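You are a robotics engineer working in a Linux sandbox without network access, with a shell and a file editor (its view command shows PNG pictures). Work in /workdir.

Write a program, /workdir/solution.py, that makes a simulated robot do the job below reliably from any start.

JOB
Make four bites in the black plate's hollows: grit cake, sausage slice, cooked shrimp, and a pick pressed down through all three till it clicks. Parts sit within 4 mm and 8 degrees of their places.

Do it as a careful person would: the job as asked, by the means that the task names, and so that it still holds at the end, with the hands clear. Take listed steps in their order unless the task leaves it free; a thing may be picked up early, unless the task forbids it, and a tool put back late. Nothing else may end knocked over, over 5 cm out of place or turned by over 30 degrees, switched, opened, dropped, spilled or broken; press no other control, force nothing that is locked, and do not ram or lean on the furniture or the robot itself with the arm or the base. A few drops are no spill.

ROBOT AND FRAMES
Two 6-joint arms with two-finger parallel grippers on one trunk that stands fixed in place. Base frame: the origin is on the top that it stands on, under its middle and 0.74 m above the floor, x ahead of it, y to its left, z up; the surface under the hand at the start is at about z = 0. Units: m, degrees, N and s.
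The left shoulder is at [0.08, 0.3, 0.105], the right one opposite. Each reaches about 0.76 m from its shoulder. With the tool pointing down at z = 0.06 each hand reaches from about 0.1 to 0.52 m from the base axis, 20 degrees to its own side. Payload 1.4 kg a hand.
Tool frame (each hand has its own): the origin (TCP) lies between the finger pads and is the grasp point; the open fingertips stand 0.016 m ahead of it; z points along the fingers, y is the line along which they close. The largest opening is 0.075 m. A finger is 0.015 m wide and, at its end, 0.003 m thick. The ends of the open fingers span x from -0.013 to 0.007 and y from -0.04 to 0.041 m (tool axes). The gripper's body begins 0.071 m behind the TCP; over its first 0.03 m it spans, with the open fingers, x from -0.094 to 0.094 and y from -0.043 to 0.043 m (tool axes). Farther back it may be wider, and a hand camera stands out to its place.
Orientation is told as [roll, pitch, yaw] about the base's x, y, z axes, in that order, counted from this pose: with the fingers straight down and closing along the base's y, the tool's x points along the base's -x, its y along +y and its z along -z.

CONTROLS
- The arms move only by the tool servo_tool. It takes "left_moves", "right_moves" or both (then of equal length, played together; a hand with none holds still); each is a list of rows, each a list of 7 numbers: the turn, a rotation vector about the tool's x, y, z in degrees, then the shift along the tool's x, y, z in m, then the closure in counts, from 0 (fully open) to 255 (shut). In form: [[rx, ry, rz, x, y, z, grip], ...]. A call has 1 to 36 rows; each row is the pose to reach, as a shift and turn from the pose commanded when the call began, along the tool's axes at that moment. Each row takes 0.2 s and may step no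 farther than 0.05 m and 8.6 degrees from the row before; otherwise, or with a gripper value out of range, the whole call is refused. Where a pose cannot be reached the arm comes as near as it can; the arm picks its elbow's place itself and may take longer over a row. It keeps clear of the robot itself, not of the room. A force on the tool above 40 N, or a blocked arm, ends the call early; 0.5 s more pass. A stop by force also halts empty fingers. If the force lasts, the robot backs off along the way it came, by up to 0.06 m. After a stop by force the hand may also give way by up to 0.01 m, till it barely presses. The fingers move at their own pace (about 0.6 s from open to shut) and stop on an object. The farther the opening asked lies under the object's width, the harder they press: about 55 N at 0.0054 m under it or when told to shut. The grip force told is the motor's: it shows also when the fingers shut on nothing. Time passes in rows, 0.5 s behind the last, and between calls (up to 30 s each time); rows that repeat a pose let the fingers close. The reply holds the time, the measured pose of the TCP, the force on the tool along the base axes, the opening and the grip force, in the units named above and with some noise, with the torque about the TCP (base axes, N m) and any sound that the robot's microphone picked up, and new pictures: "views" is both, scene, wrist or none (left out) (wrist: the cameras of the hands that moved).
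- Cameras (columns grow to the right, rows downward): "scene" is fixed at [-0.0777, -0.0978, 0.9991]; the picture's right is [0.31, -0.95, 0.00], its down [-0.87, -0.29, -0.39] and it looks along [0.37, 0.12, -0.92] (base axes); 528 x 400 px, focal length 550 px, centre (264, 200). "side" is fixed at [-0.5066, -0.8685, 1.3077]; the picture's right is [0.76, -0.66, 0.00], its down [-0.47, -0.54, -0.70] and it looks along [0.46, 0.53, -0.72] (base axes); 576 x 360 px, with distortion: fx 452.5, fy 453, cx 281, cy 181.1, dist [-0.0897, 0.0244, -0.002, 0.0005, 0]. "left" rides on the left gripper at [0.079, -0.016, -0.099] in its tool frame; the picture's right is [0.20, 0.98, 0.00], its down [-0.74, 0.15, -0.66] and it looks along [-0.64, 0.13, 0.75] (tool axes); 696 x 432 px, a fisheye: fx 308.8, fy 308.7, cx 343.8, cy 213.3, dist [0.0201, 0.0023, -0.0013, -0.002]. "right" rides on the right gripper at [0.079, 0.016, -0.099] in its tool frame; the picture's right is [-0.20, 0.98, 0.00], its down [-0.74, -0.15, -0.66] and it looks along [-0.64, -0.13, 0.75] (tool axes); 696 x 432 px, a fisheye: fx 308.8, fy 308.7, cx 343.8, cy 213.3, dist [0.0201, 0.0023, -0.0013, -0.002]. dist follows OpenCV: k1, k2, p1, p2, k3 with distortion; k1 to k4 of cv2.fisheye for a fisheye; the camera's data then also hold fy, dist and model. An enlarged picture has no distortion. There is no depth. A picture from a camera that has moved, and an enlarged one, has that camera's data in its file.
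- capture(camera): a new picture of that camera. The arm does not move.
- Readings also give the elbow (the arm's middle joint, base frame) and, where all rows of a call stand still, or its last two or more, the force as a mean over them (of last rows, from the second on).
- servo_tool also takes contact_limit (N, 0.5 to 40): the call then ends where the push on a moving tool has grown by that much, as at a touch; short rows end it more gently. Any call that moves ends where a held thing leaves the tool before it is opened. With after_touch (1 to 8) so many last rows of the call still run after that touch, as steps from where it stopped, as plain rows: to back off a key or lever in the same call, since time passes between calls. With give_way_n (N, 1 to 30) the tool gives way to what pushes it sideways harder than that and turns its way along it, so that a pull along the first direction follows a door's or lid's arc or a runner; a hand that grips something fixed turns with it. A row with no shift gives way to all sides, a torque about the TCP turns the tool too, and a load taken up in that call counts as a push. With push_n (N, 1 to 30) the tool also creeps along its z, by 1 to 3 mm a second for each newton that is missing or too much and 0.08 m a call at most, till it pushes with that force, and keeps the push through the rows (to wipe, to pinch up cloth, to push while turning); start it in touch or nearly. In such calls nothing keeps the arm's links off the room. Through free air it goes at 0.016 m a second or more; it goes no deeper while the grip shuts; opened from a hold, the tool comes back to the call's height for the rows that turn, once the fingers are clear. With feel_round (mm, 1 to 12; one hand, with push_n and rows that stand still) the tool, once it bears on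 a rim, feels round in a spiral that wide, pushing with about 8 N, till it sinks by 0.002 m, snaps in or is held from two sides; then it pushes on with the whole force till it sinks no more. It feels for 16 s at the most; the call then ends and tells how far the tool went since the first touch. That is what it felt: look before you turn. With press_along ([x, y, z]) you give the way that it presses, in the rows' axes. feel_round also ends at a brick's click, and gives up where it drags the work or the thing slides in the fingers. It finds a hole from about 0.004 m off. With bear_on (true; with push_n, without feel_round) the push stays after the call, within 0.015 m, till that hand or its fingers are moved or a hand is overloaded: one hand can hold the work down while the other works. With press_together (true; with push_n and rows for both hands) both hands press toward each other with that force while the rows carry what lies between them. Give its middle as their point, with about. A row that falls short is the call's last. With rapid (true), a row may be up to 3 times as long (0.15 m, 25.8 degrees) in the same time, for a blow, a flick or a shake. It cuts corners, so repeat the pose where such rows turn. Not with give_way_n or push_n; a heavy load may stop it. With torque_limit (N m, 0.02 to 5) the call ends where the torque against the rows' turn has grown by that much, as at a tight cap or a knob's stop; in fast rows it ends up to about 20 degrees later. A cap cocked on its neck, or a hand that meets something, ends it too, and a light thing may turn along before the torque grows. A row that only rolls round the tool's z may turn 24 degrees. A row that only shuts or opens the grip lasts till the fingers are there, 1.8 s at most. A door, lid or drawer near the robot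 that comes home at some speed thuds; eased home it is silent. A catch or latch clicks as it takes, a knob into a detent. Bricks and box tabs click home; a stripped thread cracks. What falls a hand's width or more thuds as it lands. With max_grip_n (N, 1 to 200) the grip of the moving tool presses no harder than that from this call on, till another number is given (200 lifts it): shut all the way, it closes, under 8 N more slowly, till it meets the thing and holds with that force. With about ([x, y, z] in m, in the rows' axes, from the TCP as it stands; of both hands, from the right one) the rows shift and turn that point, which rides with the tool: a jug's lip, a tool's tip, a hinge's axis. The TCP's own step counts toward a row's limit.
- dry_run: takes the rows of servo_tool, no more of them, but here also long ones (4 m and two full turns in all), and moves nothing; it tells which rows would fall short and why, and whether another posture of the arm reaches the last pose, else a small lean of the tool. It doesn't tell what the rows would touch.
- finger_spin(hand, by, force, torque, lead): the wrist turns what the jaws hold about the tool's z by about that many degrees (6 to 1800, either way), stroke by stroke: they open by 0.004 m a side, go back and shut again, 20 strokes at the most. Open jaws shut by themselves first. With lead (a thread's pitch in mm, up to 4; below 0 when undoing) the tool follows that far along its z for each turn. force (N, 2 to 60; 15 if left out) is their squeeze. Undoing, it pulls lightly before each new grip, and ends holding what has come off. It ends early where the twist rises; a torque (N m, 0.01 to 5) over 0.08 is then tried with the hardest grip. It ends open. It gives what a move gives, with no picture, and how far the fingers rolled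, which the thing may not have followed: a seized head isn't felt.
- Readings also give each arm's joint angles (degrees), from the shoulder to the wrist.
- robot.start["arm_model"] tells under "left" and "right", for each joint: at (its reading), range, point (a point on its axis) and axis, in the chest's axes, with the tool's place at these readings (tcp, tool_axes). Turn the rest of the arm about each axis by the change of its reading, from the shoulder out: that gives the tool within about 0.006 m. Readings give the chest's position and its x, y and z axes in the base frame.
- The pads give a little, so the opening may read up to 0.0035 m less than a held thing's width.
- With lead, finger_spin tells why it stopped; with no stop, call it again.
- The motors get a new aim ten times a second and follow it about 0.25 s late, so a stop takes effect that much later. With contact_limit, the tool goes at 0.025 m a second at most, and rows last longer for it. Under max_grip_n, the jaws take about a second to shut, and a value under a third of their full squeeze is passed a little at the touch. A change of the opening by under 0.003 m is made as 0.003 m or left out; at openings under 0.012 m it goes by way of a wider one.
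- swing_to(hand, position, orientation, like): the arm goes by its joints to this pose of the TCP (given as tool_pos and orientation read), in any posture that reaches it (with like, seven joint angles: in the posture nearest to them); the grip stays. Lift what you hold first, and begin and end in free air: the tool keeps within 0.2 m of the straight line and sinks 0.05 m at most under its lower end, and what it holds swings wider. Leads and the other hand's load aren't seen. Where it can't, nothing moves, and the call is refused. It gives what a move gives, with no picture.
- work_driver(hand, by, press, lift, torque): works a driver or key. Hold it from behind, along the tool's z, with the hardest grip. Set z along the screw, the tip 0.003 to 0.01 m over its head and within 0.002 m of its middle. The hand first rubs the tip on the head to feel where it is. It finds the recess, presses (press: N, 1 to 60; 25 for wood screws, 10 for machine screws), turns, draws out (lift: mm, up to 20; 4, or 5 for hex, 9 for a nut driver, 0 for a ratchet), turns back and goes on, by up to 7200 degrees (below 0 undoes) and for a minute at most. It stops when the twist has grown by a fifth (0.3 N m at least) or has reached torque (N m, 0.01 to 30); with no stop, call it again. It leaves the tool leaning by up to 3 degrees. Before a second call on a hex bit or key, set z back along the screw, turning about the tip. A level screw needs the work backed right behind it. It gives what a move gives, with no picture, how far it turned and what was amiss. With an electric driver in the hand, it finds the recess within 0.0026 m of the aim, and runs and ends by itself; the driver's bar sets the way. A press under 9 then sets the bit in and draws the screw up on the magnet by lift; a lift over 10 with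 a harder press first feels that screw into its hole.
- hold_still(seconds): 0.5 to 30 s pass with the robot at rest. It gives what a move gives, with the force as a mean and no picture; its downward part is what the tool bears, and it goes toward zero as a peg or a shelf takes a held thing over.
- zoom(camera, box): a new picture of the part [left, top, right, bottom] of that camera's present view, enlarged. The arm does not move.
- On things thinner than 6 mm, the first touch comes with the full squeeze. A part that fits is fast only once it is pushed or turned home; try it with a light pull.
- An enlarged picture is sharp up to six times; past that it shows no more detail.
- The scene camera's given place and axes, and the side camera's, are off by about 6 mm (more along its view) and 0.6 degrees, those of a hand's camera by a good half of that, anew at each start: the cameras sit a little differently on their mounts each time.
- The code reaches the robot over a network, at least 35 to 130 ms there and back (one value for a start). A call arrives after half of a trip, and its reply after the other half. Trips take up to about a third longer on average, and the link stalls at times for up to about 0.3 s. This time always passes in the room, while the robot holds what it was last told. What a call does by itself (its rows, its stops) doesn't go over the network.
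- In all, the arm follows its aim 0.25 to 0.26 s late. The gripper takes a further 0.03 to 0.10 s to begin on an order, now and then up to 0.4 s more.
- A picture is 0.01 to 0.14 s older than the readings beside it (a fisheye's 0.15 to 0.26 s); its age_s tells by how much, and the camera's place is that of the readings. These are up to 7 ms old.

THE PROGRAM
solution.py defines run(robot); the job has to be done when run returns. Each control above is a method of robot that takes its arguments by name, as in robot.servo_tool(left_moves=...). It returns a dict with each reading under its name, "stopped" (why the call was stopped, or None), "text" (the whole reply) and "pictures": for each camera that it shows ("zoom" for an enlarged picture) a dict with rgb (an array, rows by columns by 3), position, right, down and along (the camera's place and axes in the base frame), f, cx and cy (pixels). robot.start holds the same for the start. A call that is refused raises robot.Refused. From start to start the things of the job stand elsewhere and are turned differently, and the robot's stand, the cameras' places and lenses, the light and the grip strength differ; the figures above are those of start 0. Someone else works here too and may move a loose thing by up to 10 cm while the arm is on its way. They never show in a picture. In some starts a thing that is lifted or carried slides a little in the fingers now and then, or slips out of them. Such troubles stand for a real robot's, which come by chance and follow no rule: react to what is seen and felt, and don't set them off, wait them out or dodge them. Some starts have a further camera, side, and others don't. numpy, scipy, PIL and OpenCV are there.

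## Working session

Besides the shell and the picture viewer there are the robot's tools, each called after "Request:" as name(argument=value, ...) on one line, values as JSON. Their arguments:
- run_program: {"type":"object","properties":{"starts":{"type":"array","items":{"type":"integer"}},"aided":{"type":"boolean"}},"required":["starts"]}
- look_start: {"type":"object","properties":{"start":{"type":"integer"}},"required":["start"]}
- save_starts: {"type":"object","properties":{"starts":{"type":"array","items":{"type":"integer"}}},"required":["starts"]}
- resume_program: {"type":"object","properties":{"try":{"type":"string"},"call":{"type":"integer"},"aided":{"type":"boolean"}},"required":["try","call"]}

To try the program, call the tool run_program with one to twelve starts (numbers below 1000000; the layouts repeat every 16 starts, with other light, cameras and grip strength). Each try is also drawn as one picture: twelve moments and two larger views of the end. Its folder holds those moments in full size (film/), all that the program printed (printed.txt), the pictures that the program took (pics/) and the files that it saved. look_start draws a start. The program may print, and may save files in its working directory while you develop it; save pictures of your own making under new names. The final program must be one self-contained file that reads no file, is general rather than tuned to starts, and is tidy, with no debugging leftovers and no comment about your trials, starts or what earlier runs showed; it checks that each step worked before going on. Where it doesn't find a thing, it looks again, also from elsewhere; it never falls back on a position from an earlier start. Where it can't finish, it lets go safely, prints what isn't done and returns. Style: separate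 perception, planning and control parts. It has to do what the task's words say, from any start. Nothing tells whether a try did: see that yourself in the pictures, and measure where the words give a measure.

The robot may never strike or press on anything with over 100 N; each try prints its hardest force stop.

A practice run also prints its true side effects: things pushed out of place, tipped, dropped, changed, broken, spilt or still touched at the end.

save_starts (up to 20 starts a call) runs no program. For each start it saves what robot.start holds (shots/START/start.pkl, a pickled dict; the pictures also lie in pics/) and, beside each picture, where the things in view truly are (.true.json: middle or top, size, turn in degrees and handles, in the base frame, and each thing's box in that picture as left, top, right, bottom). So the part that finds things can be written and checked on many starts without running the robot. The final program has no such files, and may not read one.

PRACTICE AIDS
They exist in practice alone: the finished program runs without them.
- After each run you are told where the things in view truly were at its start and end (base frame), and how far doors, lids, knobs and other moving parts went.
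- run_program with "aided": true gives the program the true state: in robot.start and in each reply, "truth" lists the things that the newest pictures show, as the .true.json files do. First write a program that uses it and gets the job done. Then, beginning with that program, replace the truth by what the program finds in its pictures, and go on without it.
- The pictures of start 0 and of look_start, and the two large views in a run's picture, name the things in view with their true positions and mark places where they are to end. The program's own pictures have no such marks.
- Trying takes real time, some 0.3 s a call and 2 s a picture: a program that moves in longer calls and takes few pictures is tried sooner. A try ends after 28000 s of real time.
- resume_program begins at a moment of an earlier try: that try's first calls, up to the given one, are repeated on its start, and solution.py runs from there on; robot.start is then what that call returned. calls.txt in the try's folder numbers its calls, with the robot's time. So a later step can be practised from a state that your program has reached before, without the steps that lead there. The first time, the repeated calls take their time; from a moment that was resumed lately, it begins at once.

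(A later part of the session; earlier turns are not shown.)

```bash
cd /workdir && wc -l src/* && cat dev/build.sh && cat src/a_geometry.py src/a2_things.py src/b1_view.py src/b0_shapes.py
```

```text
   47 src/a2_things.py
  111 src/a_geometry.py
  112 src/b0_shapes.py
  133 src/b1_view.py
   74 src/b2_find.py
   68 src/b3_fit.py
   57 src/b4_calibrate.py
   46 src/b5_measure.py
   97 src/c1_kinematics.py
  149 src/c2_room.py
  138 src/c3_world.py
  135 src/c4_moves.py
  261 src/d1_arm.py
  432 src/d2_job.py
 1860 total
#!/bin/bash
# usage: build.sh [tail files]
cd /workdir; cat src/a_geometry.py src/a2_things.py src/b1_view.py src/b0_shapes.py src/b[2-9]*.py src/c*.py src/d*.py "$@" > ${OUT:-solution.py}
"""Builds four shrimp and grit bites on the black plate.

The file has four parts: geometry (poses, sizes), perception (pictures to poses), planning (grasps
and routes) and control (the arms and the steps of the job). Lengths are in metres and angles in
radians. A pose is a 4 x 4 matrix; a part's pose lies in the middle of its underside.
"""
import contextlib
import copy
import functools
import itertools
import re
from collections import Counter, namedtuple
from dataclasses import dataclass

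import cv2
import numpy as np
from scipy.ndimage import gaussian_filter1d
from scipy.optimize import least_squares, linear_sum_assignment, linprog
from scipy.sparse.csgraph import dijkstra
from scipy.spatial.transform import Rotation

# ======================================================================================== geometry

DEG = np.pi / 180
UP = np.array([0.0, 0.0, 1.0])


def unit(vectors):
    return vectors / (np.linalg.norm(vectors, axis=-1, keepdims=True) + 1e-12)


def turn(vector):
    """Rotation matrices for rotation vectors."""
    vector = np.array(vector, float)
    return Rotation.from_rotvec(vector.reshape(-1, 3)).as_matrix().reshape(vector.shape + (3,))


def turn_vector(matrix):
    """Rotation vectors for rotation matrices or poses."""
    matrix = np.array(matrix[..., :3, :3])
    return Rotation.from_matrix(matrix.reshape(-1, 3, 3)).as_rotvec().reshape(matrix.shape[:-1])


def unwound(vectors):
    """A series of rotation vectors that goes on past a half turn without a jump."""
    series = [np.zeros(3)]
    for vector in vectors:
        series.append(min(vector, vector - 2 * np.pi * unit(vector), key=lambda other: np.linalg.norm(other - series[-1])))
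    return np.array(series[1:])


def frame(position=(0, 0, 0), axes=np.eye(3)):
    position, axes = np.asarray(position, float), np.asarray(axes, float)
    pose = np.zeros(np.broadcast_shapes(position.shape[:-1], axes.shape[:-2]) + (4, 4))
    pose[..., :3, :3], pose[..., :3, 3], pose[..., 3, 3] = axes, position, 1
    return pose


def level(position, yaw=0.0):
    """An upright pose."""
    return frame(position, turn(np.multiply.outer(yaw, UP)))


def inverse(pose):
    return np.linalg.inv(pose)


def origin(pose):
    return pose[..., :3, 3]


def heading(pose):
    return np.arctan2(pose[..., 1, 0] - pose[..., 0, 1], pose[..., 0, 0] + pose[..., 1, 1])


def tilt(pose):
    return np.arccos(np.clip(pose[..., 2, 2], -1, 1))


def apply(pose, points):
    return np.asarray(points, float) @ np.swapaxes(pose[..., :3, :3], -1, -2) + (
        origin(pose)[..., None, :] if pose.ndim > 2 else origin(pose))


def shifted(pose, shift):
    return frame(origin(pose) + shift, pose[..., :3, :3])


def nudged(pose, step):
    """The pose shifted by step[:3] and turned about its origin by step[3:], both in base axes."""
    return frame(origin(pose) + step[..., :3], turn(step[..., 3:]) @ pose[..., :3, :3])


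def difference(pose, other):
    """The step that nudges other to pose."""
    spin = turn_vector(pose[..., :3, :3] @ np.swapaxes(other[..., :3, :3], -1, -2))
    return np.concatenate([origin(pose) - origin(other), spin], -1)


def apart(pose, other):
    """Distance as seen from above."""
    return np.linalg.norm((origin(pose) - origin(other))[..., :2], axis=-1)


def wrap(angle):
    return (angle + np.pi) % (2 * np.pi) - np.pi


def ring(radius, height, count=48):
    angles = np.arange(count) * 2 * np.pi / count
    return np.column_stack([radius * np.cos(angles), radius * np.sin(angles), np.full(count, height)])


@dataclass(frozen=True)
class Kind:
    name: str
    radius: float
    height: float
    seat: float  # the height of its underside in a finished bite
    width: float  # the opening at which the fingers touch it
    force: float  # with which the fingers shut on it, in N; 0 where shutting may dent it
    clearance: float  # of the fingertips over its underside
    lift: float  # how far it goes straight up and down
    lean: float  # of the hand, where there is a choice


CAKE = Kind("grit cake", 0.026, 0.020, 0.007, 0.0495, 2.5, 0.008, 0.045, 5 * DEG)
SAUSAGE = Kind("sausage slice", 0.021, 0.010, 0.027, 0.042, 0, 0.0025, 0.045, 5 * DEG)
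SHRIMP = Kind("shrimp", 0.022, 0.015, 0.037, 0.0408, 0, 0.002, 0.045, 5 * DEG)
PICK = Kind("pick", 0.007, 0.078, 0.011, 0.013, 40, 0.059, 0.056, 15 * DEG)
KINDS = (CAKE, SAUSAGE, SHRIMP, PICK)

# The recipe card's steps: which part goes into which hollows, counted from the left.
STEPS = [(CAKE, (0, 1, 2, 3)), *[(kind, hollows) for hollows in ((0,), (1, 2, 3)) for kind in KINDS[1:]]]
SHRIMP_MIDDLE, SHRIMP_WIDTH = np.array([0.0008, 0.0019, 0]), 0.041  # between fingers that just touch it
SHRIMP_TURN = 119 * DEG  # of its open side from the plate's x, as the card draws it

PLATE_SIZE = np.array([0.324, 0.092, 0.012])
PLATE_CORNER = 0.0203
HOLLOWS = np.array([[x, 0, 0] for x in (-0.117, -0.039, 0.039, 0.117)])  # the plate's x points to the robot's right
HOLLOW_RADIUS = 0.0295
HOLE_RADIUS = 0.0033
TRAY_FLOOR, HOLDER_FLOOR = 0.004, 0.005
STANDS = {SHRIMP: (0.05, 0.0), PICK: (0.032, 0.03)}  # radius and height of the piece of tray or holder under one part
PICK_HEAD = 0.069  # its middle, from the tip
CARD_WIDTH, CARD_LENGTH, CARD_LEAN = 0.42, 0.297, 32 * DEG
WALL_BEHIND_CARD = 0.19

FULL_OPENING = 0.075
FINGERS_DOWN = np.diag([-1.0, 1.0, -1.0])
PAD_POINT = np.array([-0.001, 0, 0.012])  # in tool axes; it meets a held part's axis


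@dataclass(eq=False)
class Part:
    kind: Kind
    pose: np.ndarray
    score: float = 0.0


# ====================================================================================== perception

def camera_pose(picture):
    axes = np.column_stack([picture["right"], picture["down"], picture["along"]])
    return frame(picture["position"], turn(turn_vector(axes)))


def blur(image, sigma):
    return cv2.GaussianBlur(image, (0, 0), sigma)


def ramp(values, low, high):
    return np.clip((values - low) / (high - low), 0, 1)


def sample(image, pixels, outside=np.nan):
    """The image's values at pixel positions of any shape."""
    columns, rows = np.nan_to_num(pixels, nan=-9).astype(np.float32).reshape(-1, pixels.shape[-2], 2).transpose(2, 0, 1)
    values = cv2.remap(image, columns, rows, cv2.INTER_LINEAR, borderValue=(outside,) * 4)
    return values.reshape(pixels.shape[:-1] + image.shape[2:])


class View:
    """A picture and the pose of its camera."""

    def __init__(self, picture, pose=None, on_hand=False):
        self.rgb = picture["rgb"].astype(np.float32)
        self.pose = camera_pose(picture) if pose is None else pose
        self.focal = np.array([picture["f"], picture.get("fy", picture["f"])])
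        self.centre = np.array([picture["cx"], picture["cy"]]) - 0.5
        self.fisheye = picture["dist"] if picture.get("model") == "fisheye" else None
        self.hidden = np.zeros(self.rgb.shape[:2], np.uint8)
        if self.fisheye is not None:
            self.hidden[:] = 1
            cv2.circle(self.hidden, np.int32(self.centre).tolist(), int(0.475 * self.rgb.shape[1]), 0, -1)
        if on_hand:
            self.hidden[int(self.centre[1] + 0.34 * self.focal[1]):] = 1
        self.colours = np.where(self.hidden[..., None], np.nan, hues(blur(self.rgb, 0.8)))

    def without(self, pieces, margin=3):
        """The same view with what these pieces cover left out."""
        view = copy.copy(self)
        view.hidden = self.hidden | self.covering(pieces, margin)
        view.colours = np.where(view.hidden[..., None], np.nan, self.colours)
        return view

    def project(self, points):
        local = apply(inverse(self.pose), points)
        if self.fisheye is None:
            return local[..., :2] / np.maximum(local[..., 2:], 1e-3) * self.focal + self.centre
        aside = np.linalg.norm(local[..., :2], axis=-1, keepdims=True) + 1e-12
        angle = np.minimum(np.arctan2(aside, local[..., 2:]), 1.5)
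        return local[..., :2] / aside * angle * np.polyval([*self.fisheye[::-1], 1], angle ** 2) * self.focal + self.centre

    def shows(self, point):
        return sample(self.hidden, self.project(point[None]), 1)[0] == 0

    def scale(self, point):
        """Pixels to a metre at this point."""
        return self.focal[0] / np.linalg.norm(point - origin(self.pose))

    def covering(self, pieces, margin=0):
        """A mask of convex pieces, each given by points."""
        mask = np.zeros_like(self.hidden)
        for piece in pieces:
            hull = cv2.convexHull(np.int32(self.project(piece).clip(-2000, 3000) * 8))
            cv2.fillConvexPoly(mask, hull, 1, shift=3)
        return cv2.dilate(mask, cv2.getStructuringElement(cv2.MORPH_ELLIPSE, (2 * margin + 1,) * 2))


def hues(rgb):
    """Redness, yellowness and lightness, on a scale that shadows only shift in lightness."""
    red, green, blue = np.log(np.maximum(rgb, 0) + 4).transpose(2, 0, 1)
    return np.dstack([red - green, green - blue, np.log(rgb.mean(2).clip(0) + 4)])


class TopView:
    """A level plane of a view as seen from straight above, in colours that count from the table's."""

    STEP = 0.0015
    CORNER, SIZE = np.array([-0.2, -0.75]), (640, 1000)

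    def __init__(self, view, height, table=None):
        self.view, self.height = view, height
        rows, columns = np.mgrid[:self.SIZE[1], :self.SIZE[0]]
        self.points = self.place(np.dstack([columns, rows]))
        pixels = view.project(self.points)
        steep = (origin(view.pose) - self.points)[..., 2] > 0.3 * np.linalg.norm(origin(view.pose) - self.points, axis=-1)
        self.seen = steep & (sample(view.hidden, pixels, 1) == 0)
        colours = hues(sample(blur(view.rgb, 0.5), pixels, 0))
        middle = self.seen & (abs(self.points[..., 0] - 0.25) < 0.25)
        self.table = np.median(colours[middle], axis=0) if table is None else table
        self.red, self.yellow, self.light = ((colours - self.table) * self.seen[..., None]).transpose(2, 0, 1)

    def place(self, cells):
        return np.concatenate([self.CORNER + self.STEP * cells, np.full(cells.shape[:-1] + (1,), self.height)], -1)

    @classmethod
    def cells(cls, points):
        return (points[..., :2] - cls.CORNER) / cls.STEP

    def bare(self):
        """Where the table itself shows."""
        odd = (abs(self.red) > 0.12) | (abs(self.yellow) > 0.14) | (self.light < -1.1)
        return self.seen & (cv2.morphologyEx(np.uint8(odd), cv2.MORPH_OPEN, np.ones((5, 5))) == 0)

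    def response(self, image, reach, inside, outside, yaw=0.0, shrink=1):
        """Everywhere, the image's mean over a pattern's inside less that over its outside; both test x and y."""
        step = self.STEP * shrink
        y, x = np.mgrid[-int(reach / step):int(reach / step) + 1, -int(reach / step):int(reach / step) + 1] * step
        x, y = x * np.cos(yaw) + y * np.sin(yaw), y * np.cos(yaw) - x * np.sin(yaw)
        kernel = inside(x, y) / inside(x, y).sum() - outside(x, y) / outside(x, y).sum()
        small = cv2.resize(image.astype(np.float32), None, fx=1 / shrink, fy=1 / shrink, interpolation=cv2.INTER_AREA)
        return cv2.resize(cv2.filter2D(small, -1, kernel, borderType=cv2.BORDER_CONSTANT), self.SIZE)

    def disc_response(self, image, inside, outside):
        """The same for two rings, each given by its inner and outer radius."""
        def band(low, high):
            return lambda x, y: (np.hypot(x, y) >= low) & (np.hypot(x, y) <= high)
        return self.response(image, max(*inside, *outside), band(*inside), band(*outside))

    def peaks(self, scores, least, spacing, yaws=(0.0,)):
        """Poses and scores of the local maxima, best first; scores holds one layer for each yaw."""
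        best = np.max(scores, axis=0) * self.seen
        found = []
        while best.max() > least and len(found) < 12:
            row, column = np.unravel_index(best.argmax(), best.shape)
            yaw = yaws[np.argmax([layer[row, column] for layer in scores])]
            found.append((level(self.points[row, column], yaw), float(best[row, column])))
            cv2.circle(best, (int(column), int(row)), int(spacing / self.STEP), 0, -1)
        return found


class Shape:
    """A thing as convex pieces, each given by points, and the rims of its dark holes.

    colour weighs redness, yellowness and lightness so that the thing, or each piece, stands out by about 1.
    Only the part of the outline within the span of heights is looked for.
    """

    def __init__(self, pieces, colour, step, rims=(), span=(-1, 1)):
        self.pieces, self.step, self.rims, self.span = pieces, step, rims, span
        self.colours = np.broadcast_to(colour, (len(pieces), 3))

    def edges(self, view, pose):
        """Points on its edges in its own frame, the outward normals in the picture and the colour inside."""
        eye = origin(inverse(pose) @ view.pose)
        ahead = np.vstack(self.pieces).mean(0) - eye
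        aside = np.cross(ahead, np.eye(3)[abs(ahead).argmin()])
        axes = np.array([aside, np.cross(ahead, aside), ahead])

        def flat(points):
            local = (points - eye) @ unit(axes).T
            return local[:, :2] / local[:, 2:]

        hulls = [piece[cv2.convexHull(np.float32(flat(piece) * 1e3), returnPoints=False)[:, 0]] for piece in self.pieces]
        walks = [self.walk(hull) for hull in hulls]
        points, tangents = np.concatenate(walks, axis=1)
        colours = np.repeat(self.colours, [len(walk[0]) for walk in walks], axis=0)
        free, spots = (points[:, 2] > self.span[0]) & (points[:, 2] < self.span[1]), flat(points)
        for hull in map(flat, hulls):
            sides, offsets = np.roll(hull, -1, 0) - hull, spots[:, None] - hull
            depth = (sides[:, 0] * offsets[..., 1] - sides[:, 1] * offsets[..., 0]) / np.linalg.norm(sides, axis=1)
            free &= depth.min(1) < 1e-5
        points, tangents, colours = points[free], tangents[free], colours[free]
        for rim, least, most in self.rims:
            outward = unit(rim - rim.mean(0))
            facing = np.sum(outward * unit(eye - rim), axis=1)
            shown = (facing > least) & (facing < most)
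            points, tangents = np.vstack([points, rim[shown]]), np.vstack([tangents, np.cross(outward[shown], UP)])
        along = view.project(apply(pose, points + 1e-4 * tangents)) - view.project(apply(pose, points))
        normals = unit(along[:, ::-1] * [1, -1])
        return points, normals, np.vstack([colours, np.tile(DARK, (len(points) - len(colours), 1))])

    def walk(self, corners):
        """Evenly spaced points round a closed line, and its direction at each."""
        sides = np.roll(corners, -1, 0) - corners
        lengths = np.linalg.norm(sides, axis=1)
        marks = np.arange(self.step / 2, lengths.sum(), self.step)
        side = np.searchsorted(np.cumsum(lengths), marks)
        tangents = sides[side] / lengths[side, None]
        return corners[side] + (marks - np.cumsum(lengths)[side] + lengths[side])[:, None] * tangents, tangents

    def squashed(self, direction, share):
        """The same, only that share as wide in one direction."""
        shape = copy.copy(self)
        shape.pieces = [piece - (1 - share) * np.outer((piece - SHRIMP_MIDDLE) @ direction, direction) for piece in self.pieces]
        return shape

    def solid(self, pose):
        return [apply(pose, piece) for piece in self.pieces]


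def lathe(profile, squash=1.0):
    """Points on a round body, from pairs of radius and height."""
    return np.vstack([ring(*pair) for pair in profile]) * [1, squash, 1]


def ball(x, y, z, radius):
    return lathe([(radius * np.cos(angle), radius * np.sin(angle)) for angle in np.linspace(-70, 70, 8) * DEG])[::3] + [x, y, z]


def plate_body():
    half = PLATE_SIZE[:2] / 2 - PLATE_CORNER
    body = lathe([(PLATE_CORNER, 0), (PLATE_CORNER, 0.011), (PLATE_CORNER - 0.001, PLATE_SIZE[2])])
    return np.vstack([body + [x * half[0], y * half[1], 0] for x in (-1, 1) for y in (-1, 1)])


def fingers(opening):
    """Both fingers in the tool's frame."""
    finger = FINGER + [0, opening / 2, 0]
    return Shape([piece * [1, side, 1] for piece in (finger[:7], finger[4:]) for side in (-1, 1)], DARK, 0.001)


DARK = np.array([0, 0, -4.0])
FINGER = 1e-3 * np.array([
    [5.4, 0, 15.8], [5.6, 2.8, 16.6], [-5.1, 0, 15.9], [-17.8, 0, 1.8], [5.9, 7.7, -11.4], [5.5, 0.8, -10.9],
    [-29.5, 0.9, -10.4], [6.2, 22.3, -46.9], [3, 26.7, -53.2], [-52.8, 1.8, -46.8], [5.6, 3.7, -55.9], [-25.5, 29, -66]])
# A shrimp is a row of balls (x, y, z, radius) round its curl, which opens towards x, and a flat tail fan.
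SHRIMP_BALLS = 1e-3 * np.array([
    [10.3, 10.0, 7.4, 7.3], [4.9, 13.0, 7.2, 8.2], [-1.0, 13.5, 7.0, 8.6], [-6.2, 11.8, 6.8, 8.9], [-10.4, 8.7, 6.6, 8.3],
    [-12.9, 4.3, 6.4, 7.7], [-13.8, -0.6, 6.1, 7.1], [-12.8, -5.6, 5.5, 6.4], [-9.9, -9.8, 5.0, 5.7], [-5.5, -12.8, 4.5, 5.0],
    [-0.2, -13.9, 3.9, 4.2], [5.4, -12.7, 3.4, 3.4]])
SHRIMP_FAN = 1e-3 * np.array([[7.4, -17.9, 2.2], [9.2, -9.4, 2.1], [20.6, -9.3, 2.1], [21, -15.6, 2.7], [18.8, -19.9, 2.8], [13.6, -25, 2]])

CARD_SHAPE = Shape([np.array([[up * np.sin(CARD_LEAN), side * CARD_WIDTH / 2, up * np.cos(CARD_LEAN)]
                              for up in (0, CARD_LENGTH) for side in (-1, 1)])], (-2, -4, 1), 0.005)
PLATE_OUTLINE = Shape([plate_body()], (-3, -3, 0), 0.004)
PLATE_SHAPE = Shape([plate_body()], (-3, -3, 0), 0.003, [
    rim for hollow in HOLLOWS
    for rim in ((ring(0.0295, 0.012) + hollow, -0.15, 1), (ring(0.0279, 0.0107) + hollow, -1, -0.3))], (0.01, 1))
SHAPES = {
    CAKE: Shape([lathe([(0.025, 0), (0.0262, 0.003), (0.0262, 0.017), (0.025, 0.020)])], (-1, 4, 0), 0.0015, [(ring(HOLE_RADIUS, CAKE.height), -1, 1)]),
    SAUSAGE: Shape([lathe([(0.021, 0.0088), (0.0205, 0.010)])], (3, 0, 0), 0.0015, [(ring(HOLE_RADIUS, SAUSAGE.height), -1, 1)]),
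    SHRIMP: Shape([np.vstack([ball(*first), ball(*second)]) for first, second in zip(SHRIMP_BALLS, SHRIMP_BALLS[1:])]
                  + [SHRIMP_FAN], (3, 2, 0), 0.0015),
    PICK: Shape([lathe([(0.004, 0.060), (0.007, 0.064), (0.007, 0.074), (0.004, 0.078)])], (2, 0, 0), 0.001),
}
SHRIMP_ON_SLICE = Shape(SHAPES[SHRIMP].pieces, (2, 0, 2), 0.0015)
PICK_SHAFT = lathe([(0.0004, 0), (0.002, 0.009), (0.002, 0.061)])
# The grip squashes the outline of a cake or slice, so only its hole counts while it is held.
HELD_SHAPES = {**SHAPES, PICK: Shape([*SHAPES[PICK].pieces, PICK_SHAFT], [(2, 0, 0), (-1, 2.5, 0)], 0.001, span=(-1, 0.067)),
               **{kind: Shape(SHAPES[kind].pieces, DARK, 0.01, SHAPES[kind].rims, (0, 0)) for kind in (CAKE, SAUSAGE)}}
```

```bash
cd /workdir && cat src/b2_find.py src/b3_fit.py src/b4_calibrate.py src/b5_measure.py src/c1_kinematics.py
```

```text
def rounded_box(x, y, half_length, half_width, corner):
    """Distance from a rectangle with rounded corners, negative inside."""
    return upright_distance(abs(x) - half_length + corner, abs(y) - half_width + corner) - corner


def find_plate(top):
    """The best match for the plate and its score."""
    grey = ramp(-top.yellow, 0.06, 0.15) * ramp(-top.light, -0.25, 0.0)

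    def outline(x, y):
        return rounded_box(x, y, *PLATE_SIZE[:2] / 2, PLATE_CORNER)

    def between_hollows(x, y):
        return np.min([np.hypot(x - hollow[0], y) for hollow in HOLLOWS], axis=0) > HOLLOW_RADIUS

    yaws = np.arange(-180, 0, 3) * DEG
    scores = [top.response(grey * (1 + ramp(-top.light, 0.0, 0.3)) / 2, 0.19, lambda x, y: (outline(x, y) < 0) & between_hollows(x, y),
                           lambda x, y: abs(outline(x, y) - 0.008) < 0.008, yaw, 2) for yaw in yaws]
    pose, score = top.peaks(scores, -1, 0.1, yaws)[0]
    return shifted(pose, -top.height * UP), score


def find_card(top):
    """The middle of the recipe card's lower edge, with x towards the wall, and its score."""
    white = ramp(-top.yellow, 0.04, 0.11) * ramp(top.light, -0.35, -0.15)

    def inside(x, y):
        return (x > 0) & (x < 0.13) & (abs(y) < CARD_WIDTH / 2) & ((x < 0.03) | (abs(y) < 0.04))

    def outside(x, y):
        return (x > -0.012) & (x < 0.03) & (abs(y) < CARD_WIDTH / 2 + 0.04) & ~inside(x, y)

    yaws = np.arange(-30, 31, 3) * DEG
    return top.peaks([top.response(white, 0.27, inside, outside, yaw, 2) for yaw in yaws], -1, 0.1, yaws)[0]


def shrimp_cover(x, y, grow=0.0):
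    """Whether points of a shrimp's own frame lie under it."""
    discs = [*SHRIMP_BALLS, [*SHRIMP_FAN.mean(0), 0.0065]]
    return np.min([np.hypot(x - disc[0], y - disc[1]) - disc[3] for disc in discs], axis=0) < grow


def find_parts(view, table):
    """Everything that looks like a part, best first."""
    found = []

    def add(kind, top, foot, scores, least, yaws=(0.0,)):
        for pose, score in top.peaks(scores, least, 1.6 * kind.radius + 0.01, yaws):
            found.append(Part(kind, shifted(pose, (foot - top.height) * UP), score))

    for kind in (CAKE, SAUSAGE):
        top = TopView(view, kind.height, table)
        if kind is CAKE:
            looks = [ramp(top.yellow - top.red, 0.06, 0.18)]
        else:
            looks = [ramp(top.red, 0.12, 0.3), ramp(np.hypot(top.red, top.yellow), 0.06, 0.16) * (top.yellow < top.red + 0.02)]
        disc = np.max([top.disc_response(look, kind.radius * np.array([0.3, 0.9]), kind.radius * np.array([1.15, 1.5]))
                       for look in looks], axis=0)
        hole = top.disc_response(top.light, (0.006, 0.011), (0, 0.0025))
        hole = cv2.dilate(ramp(hole, 0.05, 0.3), np.ones((5, 5)))
        add(kind, top, 0.0, [disc * (0.3 + 0.7 * hole)], 0.4)

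    top = TopView(view, TRAY_FLOOR + 0.009, table)
    orange = ramp(top.red, 0.05, 0.25) * ramp(top.light, -0.9, -0.5)
    yaws = np.arange(0, 360, 12) * DEG
    add(SHRIMP, top, TRAY_FLOOR, [top.response(orange, 0.035, shrimp_cover, lambda x, y: ~shrimp_cover(x, y, 0.001) & shrimp_cover(x, y, 0.009), yaw)
                                  for yaw in yaws], 0.4, yaws)

    top = TopView(view, HOLDER_FLOOR + PICK_HEAD, table)
    head = top.disc_response(ramp(top.red, 0.45, 0.8), (0, 0.006), (0.013, 0.018))
    add(PICK, top, HOLDER_FLOOR, [head], 0.4)
    return sorted(found, key=lambda part: -part.score)


# A measured pose, how uncertain it is, and the share of the thing's edges that were met.
Fit = namedtuple("Fit", "pose covariance support")


def find_edges(view, pixels, normals, colours, reach):
    """How far out along each normal the thing's colour ends, and how plainly."""
    smooth = np.clip(reach / 8, 1.0, 2.0)
    offsets = np.arange(-reach - 2.5 * smooth, reach + 2.5 * smooth, 0.5)
    spots = pixels[:, None] + offsets[:, None] * normals[:, None]
    profiles = np.sum(sample(view.colours, spots) * colours[:, None], -1)
    steps = -gaussian_filter1d(profiles, 2 * smooth, order=1, truncate=2.5) * 6 * smooth
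    best = np.argmax(np.nan_to_num(steps) * np.clip(1 - (offsets / (reach + 1)) ** 2 / 2, 0, 1) * (abs(offsets) <= reach), axis=1)
    each = np.arange(len(best))
    sharp = np.linalg.norm(gaussian_filter1d(sample(view.rgb, spots), 1.6, axis=1, order=1, truncate=2.5), axis=-1)
    peak = np.argmax(np.nan_to_num(sharp) * (abs(offsets - offsets[best, None]) <= 1.5), axis=1).clip(1, len(offsets) - 2)
    before, top, after = (sharp[each, peak + index] for index in (-1, 0, 1))
    between = np.clip(0.25 * (after - before) / np.maximum(2 * top - before - after, 1e-6), -0.25, 0.25)
    return offsets[peak] + between, np.nan_to_num(steps[each, best] + 0 * between)


def search(view, shape, pose, reach, turns=(0.0,)):
    """The pose, shifted within its level plane and turned, at which the shape's edges match best; and the match."""
    step = max(reach / 16, 0.001)
    marks = np.arange(-reach, reach + step / 2, step)
    shifts = np.array([(x, y, 0) for x in marks for y in marks if np.hypot(x, y) <= reach + step / 2])
    gap = max(0.7 * step * view.scale(origin(pose)), 2.0)
    best = -np.inf, pose
    for angle in turns:
        turned = nudged(pose, np.r_[0, 0, 0, angle * UP])
        points, normals, colours = (values[::2] for values in shape.edges(view, turned))
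        pixels = view.project(apply(turned, points) + shifts[:, None])
        steps = np.sum((sample(view.colours, pixels - gap * normals) - sample(view.colours, pixels + gap * normals)) * colours, -1)
        matches = np.nansum(np.tanh(1.5 * steps), axis=1) / (np.isfinite(steps).sum(1) + 0.25 * len(points))
        if matches.max() > best[0]:
            best = matches.max(), shifted(turned, shifts[matches.argmax()])
    return best[1], best[0]


def refine(view, shape, pose, doubt, reaches=(10, 6, 4, 3, 3), expected=None):
    """Fits the shape's edges to the picture's; doubt is the covariance of the expected pose."""
    expected, known = pose if expected is None else expected, np.linalg.inv(doubt)
    for reach in reaches:
        points, normals, colours = shape.edges(view, pose)
        pixels = view.project(apply(pose, points))
        offsets, strengths = find_edges(view, pixels, normals, colours, reach)
        met = strengths > 0.25
        moved = view.project(apply(nudged(pose, 1e-5 * np.eye(6)), points))
        motion = np.sum((moved - pixels) * normals, -1).T[met] / 1e-5
        noise, step = max(reach / 4, 1.0), np.zeros(6)
        for scale in (4, 2, 1, 1, 1):
            trust = 1 / (1 + ((offsets[met] - motion @ step) / (scale * noise)) ** 2) / (2 * noise) ** 2
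            information = motion.T @ (motion * trust[:, None]) + known
            step = np.linalg.solve(information, motion.T @ (trust * offsets[met]) + known @ difference(expected, pose))
        pose = nudged(pose, step)
    in_view = np.isfinite(sample(view.colours, pixels[:, None] + [[-5], [5]] * normals[:, None])).all((1, 2))
    support = np.sum(in_view[met] & (abs(offsets[met] - motion @ step) < 2.5)) / (in_view.sum() + min(0.1 * len(points), 12))
    return Fit(pose, np.linalg.inv(information), support)


def best_fit(fits):
    return max(fits, key=lambda fit: fit.support)


def spread(sideways, upright, tilt_by, turn_by):
    """A pose's covariance, from lengths and degrees."""
    return np.diag([sideways, sideways, upright, tilt_by * DEG, tilt_by * DEG, turn_by * DEG]) ** 2


# What is usual for an arm's errors and how far they stray: joint offsets, its foot's shift and tilt, its camera's turn.
USUAL_ERRORS = np.r_[np.array([0, 0.1, 0.4, 0, 0, 0]) * DEG, 0, 0, -0.001, 0, -DEG, 0, np.zeros(3)]
ERROR_SPREAD = np.r_[np.array([0.4, 0.35, 0.35, 2.5, 1.5, 3]) * DEG, 0.012, 0.003, 0.002, 0.15 * DEG, 0.35 * DEG, 1e-4,
                     np.full(3, 0.3 * DEG)]

Snapshot = namedtuple("Snapshot", "picture angles opening")


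def hand_view(snapshot, kinematics, mount):
    """A hand camera's picture from where it truly was taken, less the fingers."""
    tool = kinematics.tool(snapshot.angles)
    return View(snapshot.picture, tool @ mount, on_hand=True).without(fingers(snapshot.opening).solid(tool), 4)


def find_mount(snapshots, mount):
    """The camera's pose in the tool's frame, from the open fingers as they stand out in all the pictures."""
    brightest = np.percentile([snapshot.picture["rgb"] for snapshot in snapshots], 85, axis=0)
    view, shape = View({**snapshots[0].picture, "rgb": brightest}, mount, on_hand=True), fingers(snapshots[0].opening)
    starts = [search(view, shape, frame(depth * mount[:3, 2]), 0.012)[0] for depth in np.linspace(-0.018, 0.018, 7)]
    fit = best_fit(refine(view, shape, start, spread(0.006, 0.006, 0.3, 0.3), (20, 12, 8, 6, 4, 3, 3), np.eye(4)) for start in starts)
    return inverse(fit.pose) @ mount, fit.support


def calibrate(snapshots, kinematics, mount, plate, leeway):
    """Sets the arm's errors so that all its views agree on the plate, which lies within leeway of the given pose.

    Returns the camera's mount, the plate's pose and each view's misfit.
    """
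    angles = np.array([snapshot.angles for snapshot in snapshots])
    usual, spreads = np.r_[USUAL_ERRORS, 0, 0, 0], np.r_[ERROR_SPREAD, leeway, leeway, leeway / 0.2]

    def model(errors):
        kinematics.set_errors(errors[:6], errors[6:12])
        return nudged(np.eye(4), np.r_[0, 0, 0, errors[12:15]]) @ mount, nudged(plate, np.r_[errors[15:17], 0, 0, 0, errors[17]])

    def misfits(errors):
        camera, pose = model(errors)
        return np.einsum("nij,nj->ni", weights, difference(kinematics.tool(angles) @ camera @ sightings, pose))

    errors = usual
    for slack in (6, 2, 1):
        camera, pose = model(errors)
        views = [hand_view(snapshot, kinematics, camera) for snapshot in snapshots]
        if slack > 2:
            fits = [refine(view, PLATE_OUTLINE, search(view, PLATE_OUTLINE, pose, 0.05, np.arange(-6, 7, 3) * DEG)[0],
                           spread(0.02, 0.02, 3, 3), (40, 30, 20, 12, 8), pose) for view in views]
        else:
            fits = [refine(view, PLATE_SHAPE, pose, spread(0.004, 0.004, 1, 1), (8 * slack, 8, 5, 3, 3)) for view in views]
        sightings = np.array([inverse(view.pose) @ fit.pose for view, fit in zip(views, fits)])
        scatter = slack ** 2 * spread(0.0004, 0.0004, 0.12, 0.1)
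        weights = np.array([np.linalg.cholesky(np.linalg.inv(fit.covariance + scatter)).T for fit in fits])
        errors = least_squares(lambda errors: np.r_[misfits(errors).ravel(), (errors - usual) / spreads], errors,
                               x_scale=spreads, loss="soft_l1", f_scale=2).x
    misfit = np.linalg.norm(misfits(errors), axis=1)
    return *model(errors), np.where([fit.support > 0.5 for fit in fits], misfit, np.inf)


SURE, VERY_SURE = 0.5, 0.75  # the share of its edges that must be met for a thing that is expected, and for a new one


def trial_turns(kind, most=24):
    return np.arange(-most, most + 1, 8) * DEG if kind is SHRIMP else (0.0,)


def measure_part(view, part, reach, height_doubt=0.001, most_turn=24):
    """A part that stands within reach of where it is expected. Its score is the share of its edges that were met."""
    shape = SHRIMP_ON_SLICE if part.kind is SHRIMP and origin(part.pose)[2] > 0.03 else SHAPES[part.kind]
    pose = search(view, shape, part.pose, reach, trial_turns(part.kind, most_turn))[0]
    fit = refine(view, shape, pose, spread(0.01, height_doubt, 0.1, 20 if part.kind is SHRIMP else 0.01))
    return Part(part.kind, fit.pose, fit.support)


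def measure_held(view, part, tool, opening):
    """A part in the fingers, which may have slid and turned between the pads."""
    shape, across, upward = HELD_SHAPES[part.kind], tool[:3, 1], part.pose[:3, 2]
    if part.kind is SHRIMP:
        shape = shape.squashed(across @ part.pose[:3, :3], np.clip(opening / SHRIMP_WIDTH, 0.8, 1))
    axes = np.column_stack([np.cross(across, upward), across, upward])
    lever = apply(tool, PAD_POINT) - origin(part.pose)
    turns = np.array({SHRIMP: (0.5, 1, 6), PICK: (1.5, 4, 0.01)}.get(part.kind, (0.01,) * 3)) * DEG
    freedom = np.block([[axes, np.cross(lever, axes.T).T], [0 * axes, axes]]) * [0.0007, 0.0007, 0.002, *turns]
    if part.kind is PICK:
        starts, reaches = shifted(part.pose, np.outer([0, -0.004, -0.008], upward)), (24, 16, 10, 6, 4, 3, 3)
    else:
        starts, reaches = [part.pose, search(view, shape, part.pose, 0.01, trial_turns(part.kind))[0]], (10, 6, 4, 3, 3)
    fit = best_fit(refine(view, shape, start, freedom @ freedom.T, reaches, part.pose) for start in starts)
    return Part(part.kind, fit.pose, fit.support)


def measure_plate(view, plate):
    """The plate in a hand's view, near where it is expected."""
    pose = search(view, PLATE_SHAPE, plate, 0.012)[0]
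    return refine(view, PLATE_SHAPE, pose, spread(0.004, 0.0015, 0.1, 1))


def solids(parts):
    return [piece for part in parts for piece in HELD_SHAPES[part.kind].solid(part.pose)]


def is_among(part, others):
    return any(apart(part.pose, other.pose) < 0.02 for other in others)


# ======================================================================================== planning

HAND_WEIGHT = np.array([-0.03, 0, -0.1])  # where it acts, in tool axes
SAG = np.array([0, 1.6, -0.7, 6.5, 9.8, 0]) * DEG  # of each joint, for a metre of that weight's lever


class Kinematics:
    """One arm. Its angles are azimuth, shoulder, elbow, wrist pitch, wrist yaw and roll.

    forward and inverse go by the maker's model, as the readings do; tool and solve add the arm's own errors.
    """

    def __init__(self, model, chest):
        moving = np.ptp(model["range"], axis=1) > 0
        points = np.array(model["point"])[moving] + chest
        axes = np.array(model["axis"])[moving]
        tool = frame(np.add(model["tcp"], chest), turn(turn_vector(np.transpose(model["tool_axes"]))))
        wrist = points[5] + axes[5] * ((points[4] - points[5]) @ axes[5])
        self.base = points[0] * [1, 1, 0]
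        self.shoulder = np.linalg.norm((points[1] - self.base)[:2]), points[1, 2]
        self.links = np.linalg.norm(np.diff([*points[1:4], wrist], axis=0), axis=1)
        self.hand = tool[:3, :3].T @ (origin(tool) - wrist)
        self.set_errors(USUAL_ERRORS[:6], USUAL_ERRORS[6:12])
        angles = self.inverse(tool)
        signs = np.sign(np.sum(self.jacobian(angles)[3:].T * axes, axis=1))
        travel = (np.array(model["range"]).T - model["at"])[:, moving] * DEG
        self.low, self.high = np.sort(angles + signs * travel, axis=0)

    @staticmethod
    def bearings(azimuth):
        cos, sin = np.cos(azimuth), np.sin(azimuth)
        return np.stack([cos, sin, 0 * cos], -1), np.stack([-sin, cos, 0 * cos], -1)

    def chain(self, angles):
        """The tool's pose, the joints (shoulder, elbow, forearm's end, wrist) and the wrist's outward side."""
        out, across = self.bearings(angles[..., 0])
        joints = [self.base + self.shoulder[0] * out + self.shoulder[1] * UP]
        for index, length in enumerate(self.links):
            pitch = angles[..., 1:index + 2].sum(-1, keepdims=True)
            along = np.sin(pitch) * out + np.cos(pitch) * UP
            joints.append(joints[-1] + length * along)
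        normal = np.cos(pitch) * out - np.sin(pitch) * UP
        yaw, roll = angles[..., 4:5], angles[..., 5:6]
        z = np.cos(yaw) * along + np.sin(yaw) * across
        x = np.cos(roll) * normal - np.sin(roll) * np.cross(z, normal)
        axes = np.stack([x, np.cross(z, x), z], -1)
        return frame(joints[-1] + axes @ self.hand, axes), joints, -normal

    def forward(self, angles):
        return self.chain(angles)[0]

    def inverse(self, tool):
        """The angles for tool poses; NaN where the arm is too short."""
        x, y, z = (tool[..., :3, index] for index in range(3))
        wrist = origin(tool) - tool[..., :3, :3] @ self.hand - self.base
        azimuth = np.arctan2(wrist[..., 1], wrist[..., 0])
        out, across = self.bearings(azimuth)
        pitch = np.arctan2(np.sum(z * out, -1), z[..., 2]) % (2 * np.pi)
        upper, fore, last = self.links
        reach = np.sum(wrist * out, -1) - last * np.sin(pitch) - self.shoulder[0]
        rise = wrist[..., 2] - last * np.cos(pitch) - self.shoulder[1]
        cosine = (reach ** 2 + rise ** 2 - upper ** 2 - fore ** 2) / (2 * upper * fore)
        elbow = np.arccos(np.where(abs(cosine) < 1, cosine, np.nan))
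        shoulder = np.arctan2(reach, rise) - np.arctan2(fore * np.sin(elbow), upper + fore * cosine)
        normal = np.cos(pitch)[..., None] * out - np.sin(pitch)[..., None] * UP
        return np.stack([azimuth, shoulder, elbow, pitch - shoulder - elbow, np.arcsin(np.sum(z * across, -1)),
                         np.arctan2(np.sum(normal * y, -1), np.sum(normal * x, -1))], -1)

    def jacobian(self, angles):
        return difference(self.forward(angles + 1e-5 * np.eye(6)), self.forward(angles)).T / 1e-5

    def set_errors(self, offsets, foot_step):
        self.offsets, self.stand = offsets, nudged(frame(self.base), foot_step) @ frame(-self.base)

    def sag(self, angles):
        tool, joints, outward = self.chain(angles)
        weight, across = origin(tool @ frame(HAND_WEIGHT)), self.bearings(angles[..., 0])[1]
        levers = [np.sum(np.cross(joint - weight, UP) * axis, -1) for joint, axis in zip(joints, [across] * 3 + [outward])]
        return SAG * np.stack([0 * levers[0], *levers, 0 * levers[0]], -1)

    def true(self, read):
        return read + self.offsets + self.sag(read)

    def tool(self, read):
        """Where the tool truly is at these readings."""
        return self.stand @ self.forward(self.true(read))

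    def solve(self, tool):
        """The readings at which the tool is truly at this pose."""
        read = self.inverse(inverse(self.stand) @ tool) - self.offsets
        return read - self.sag(read)

    def margin(self, angles):
        """How far the nearest joint is from its end; negative out of reach."""
        return np.nan_to_num(np.minimum(angles - self.low, self.high - angles).min(-1), nan=-1.0)
```

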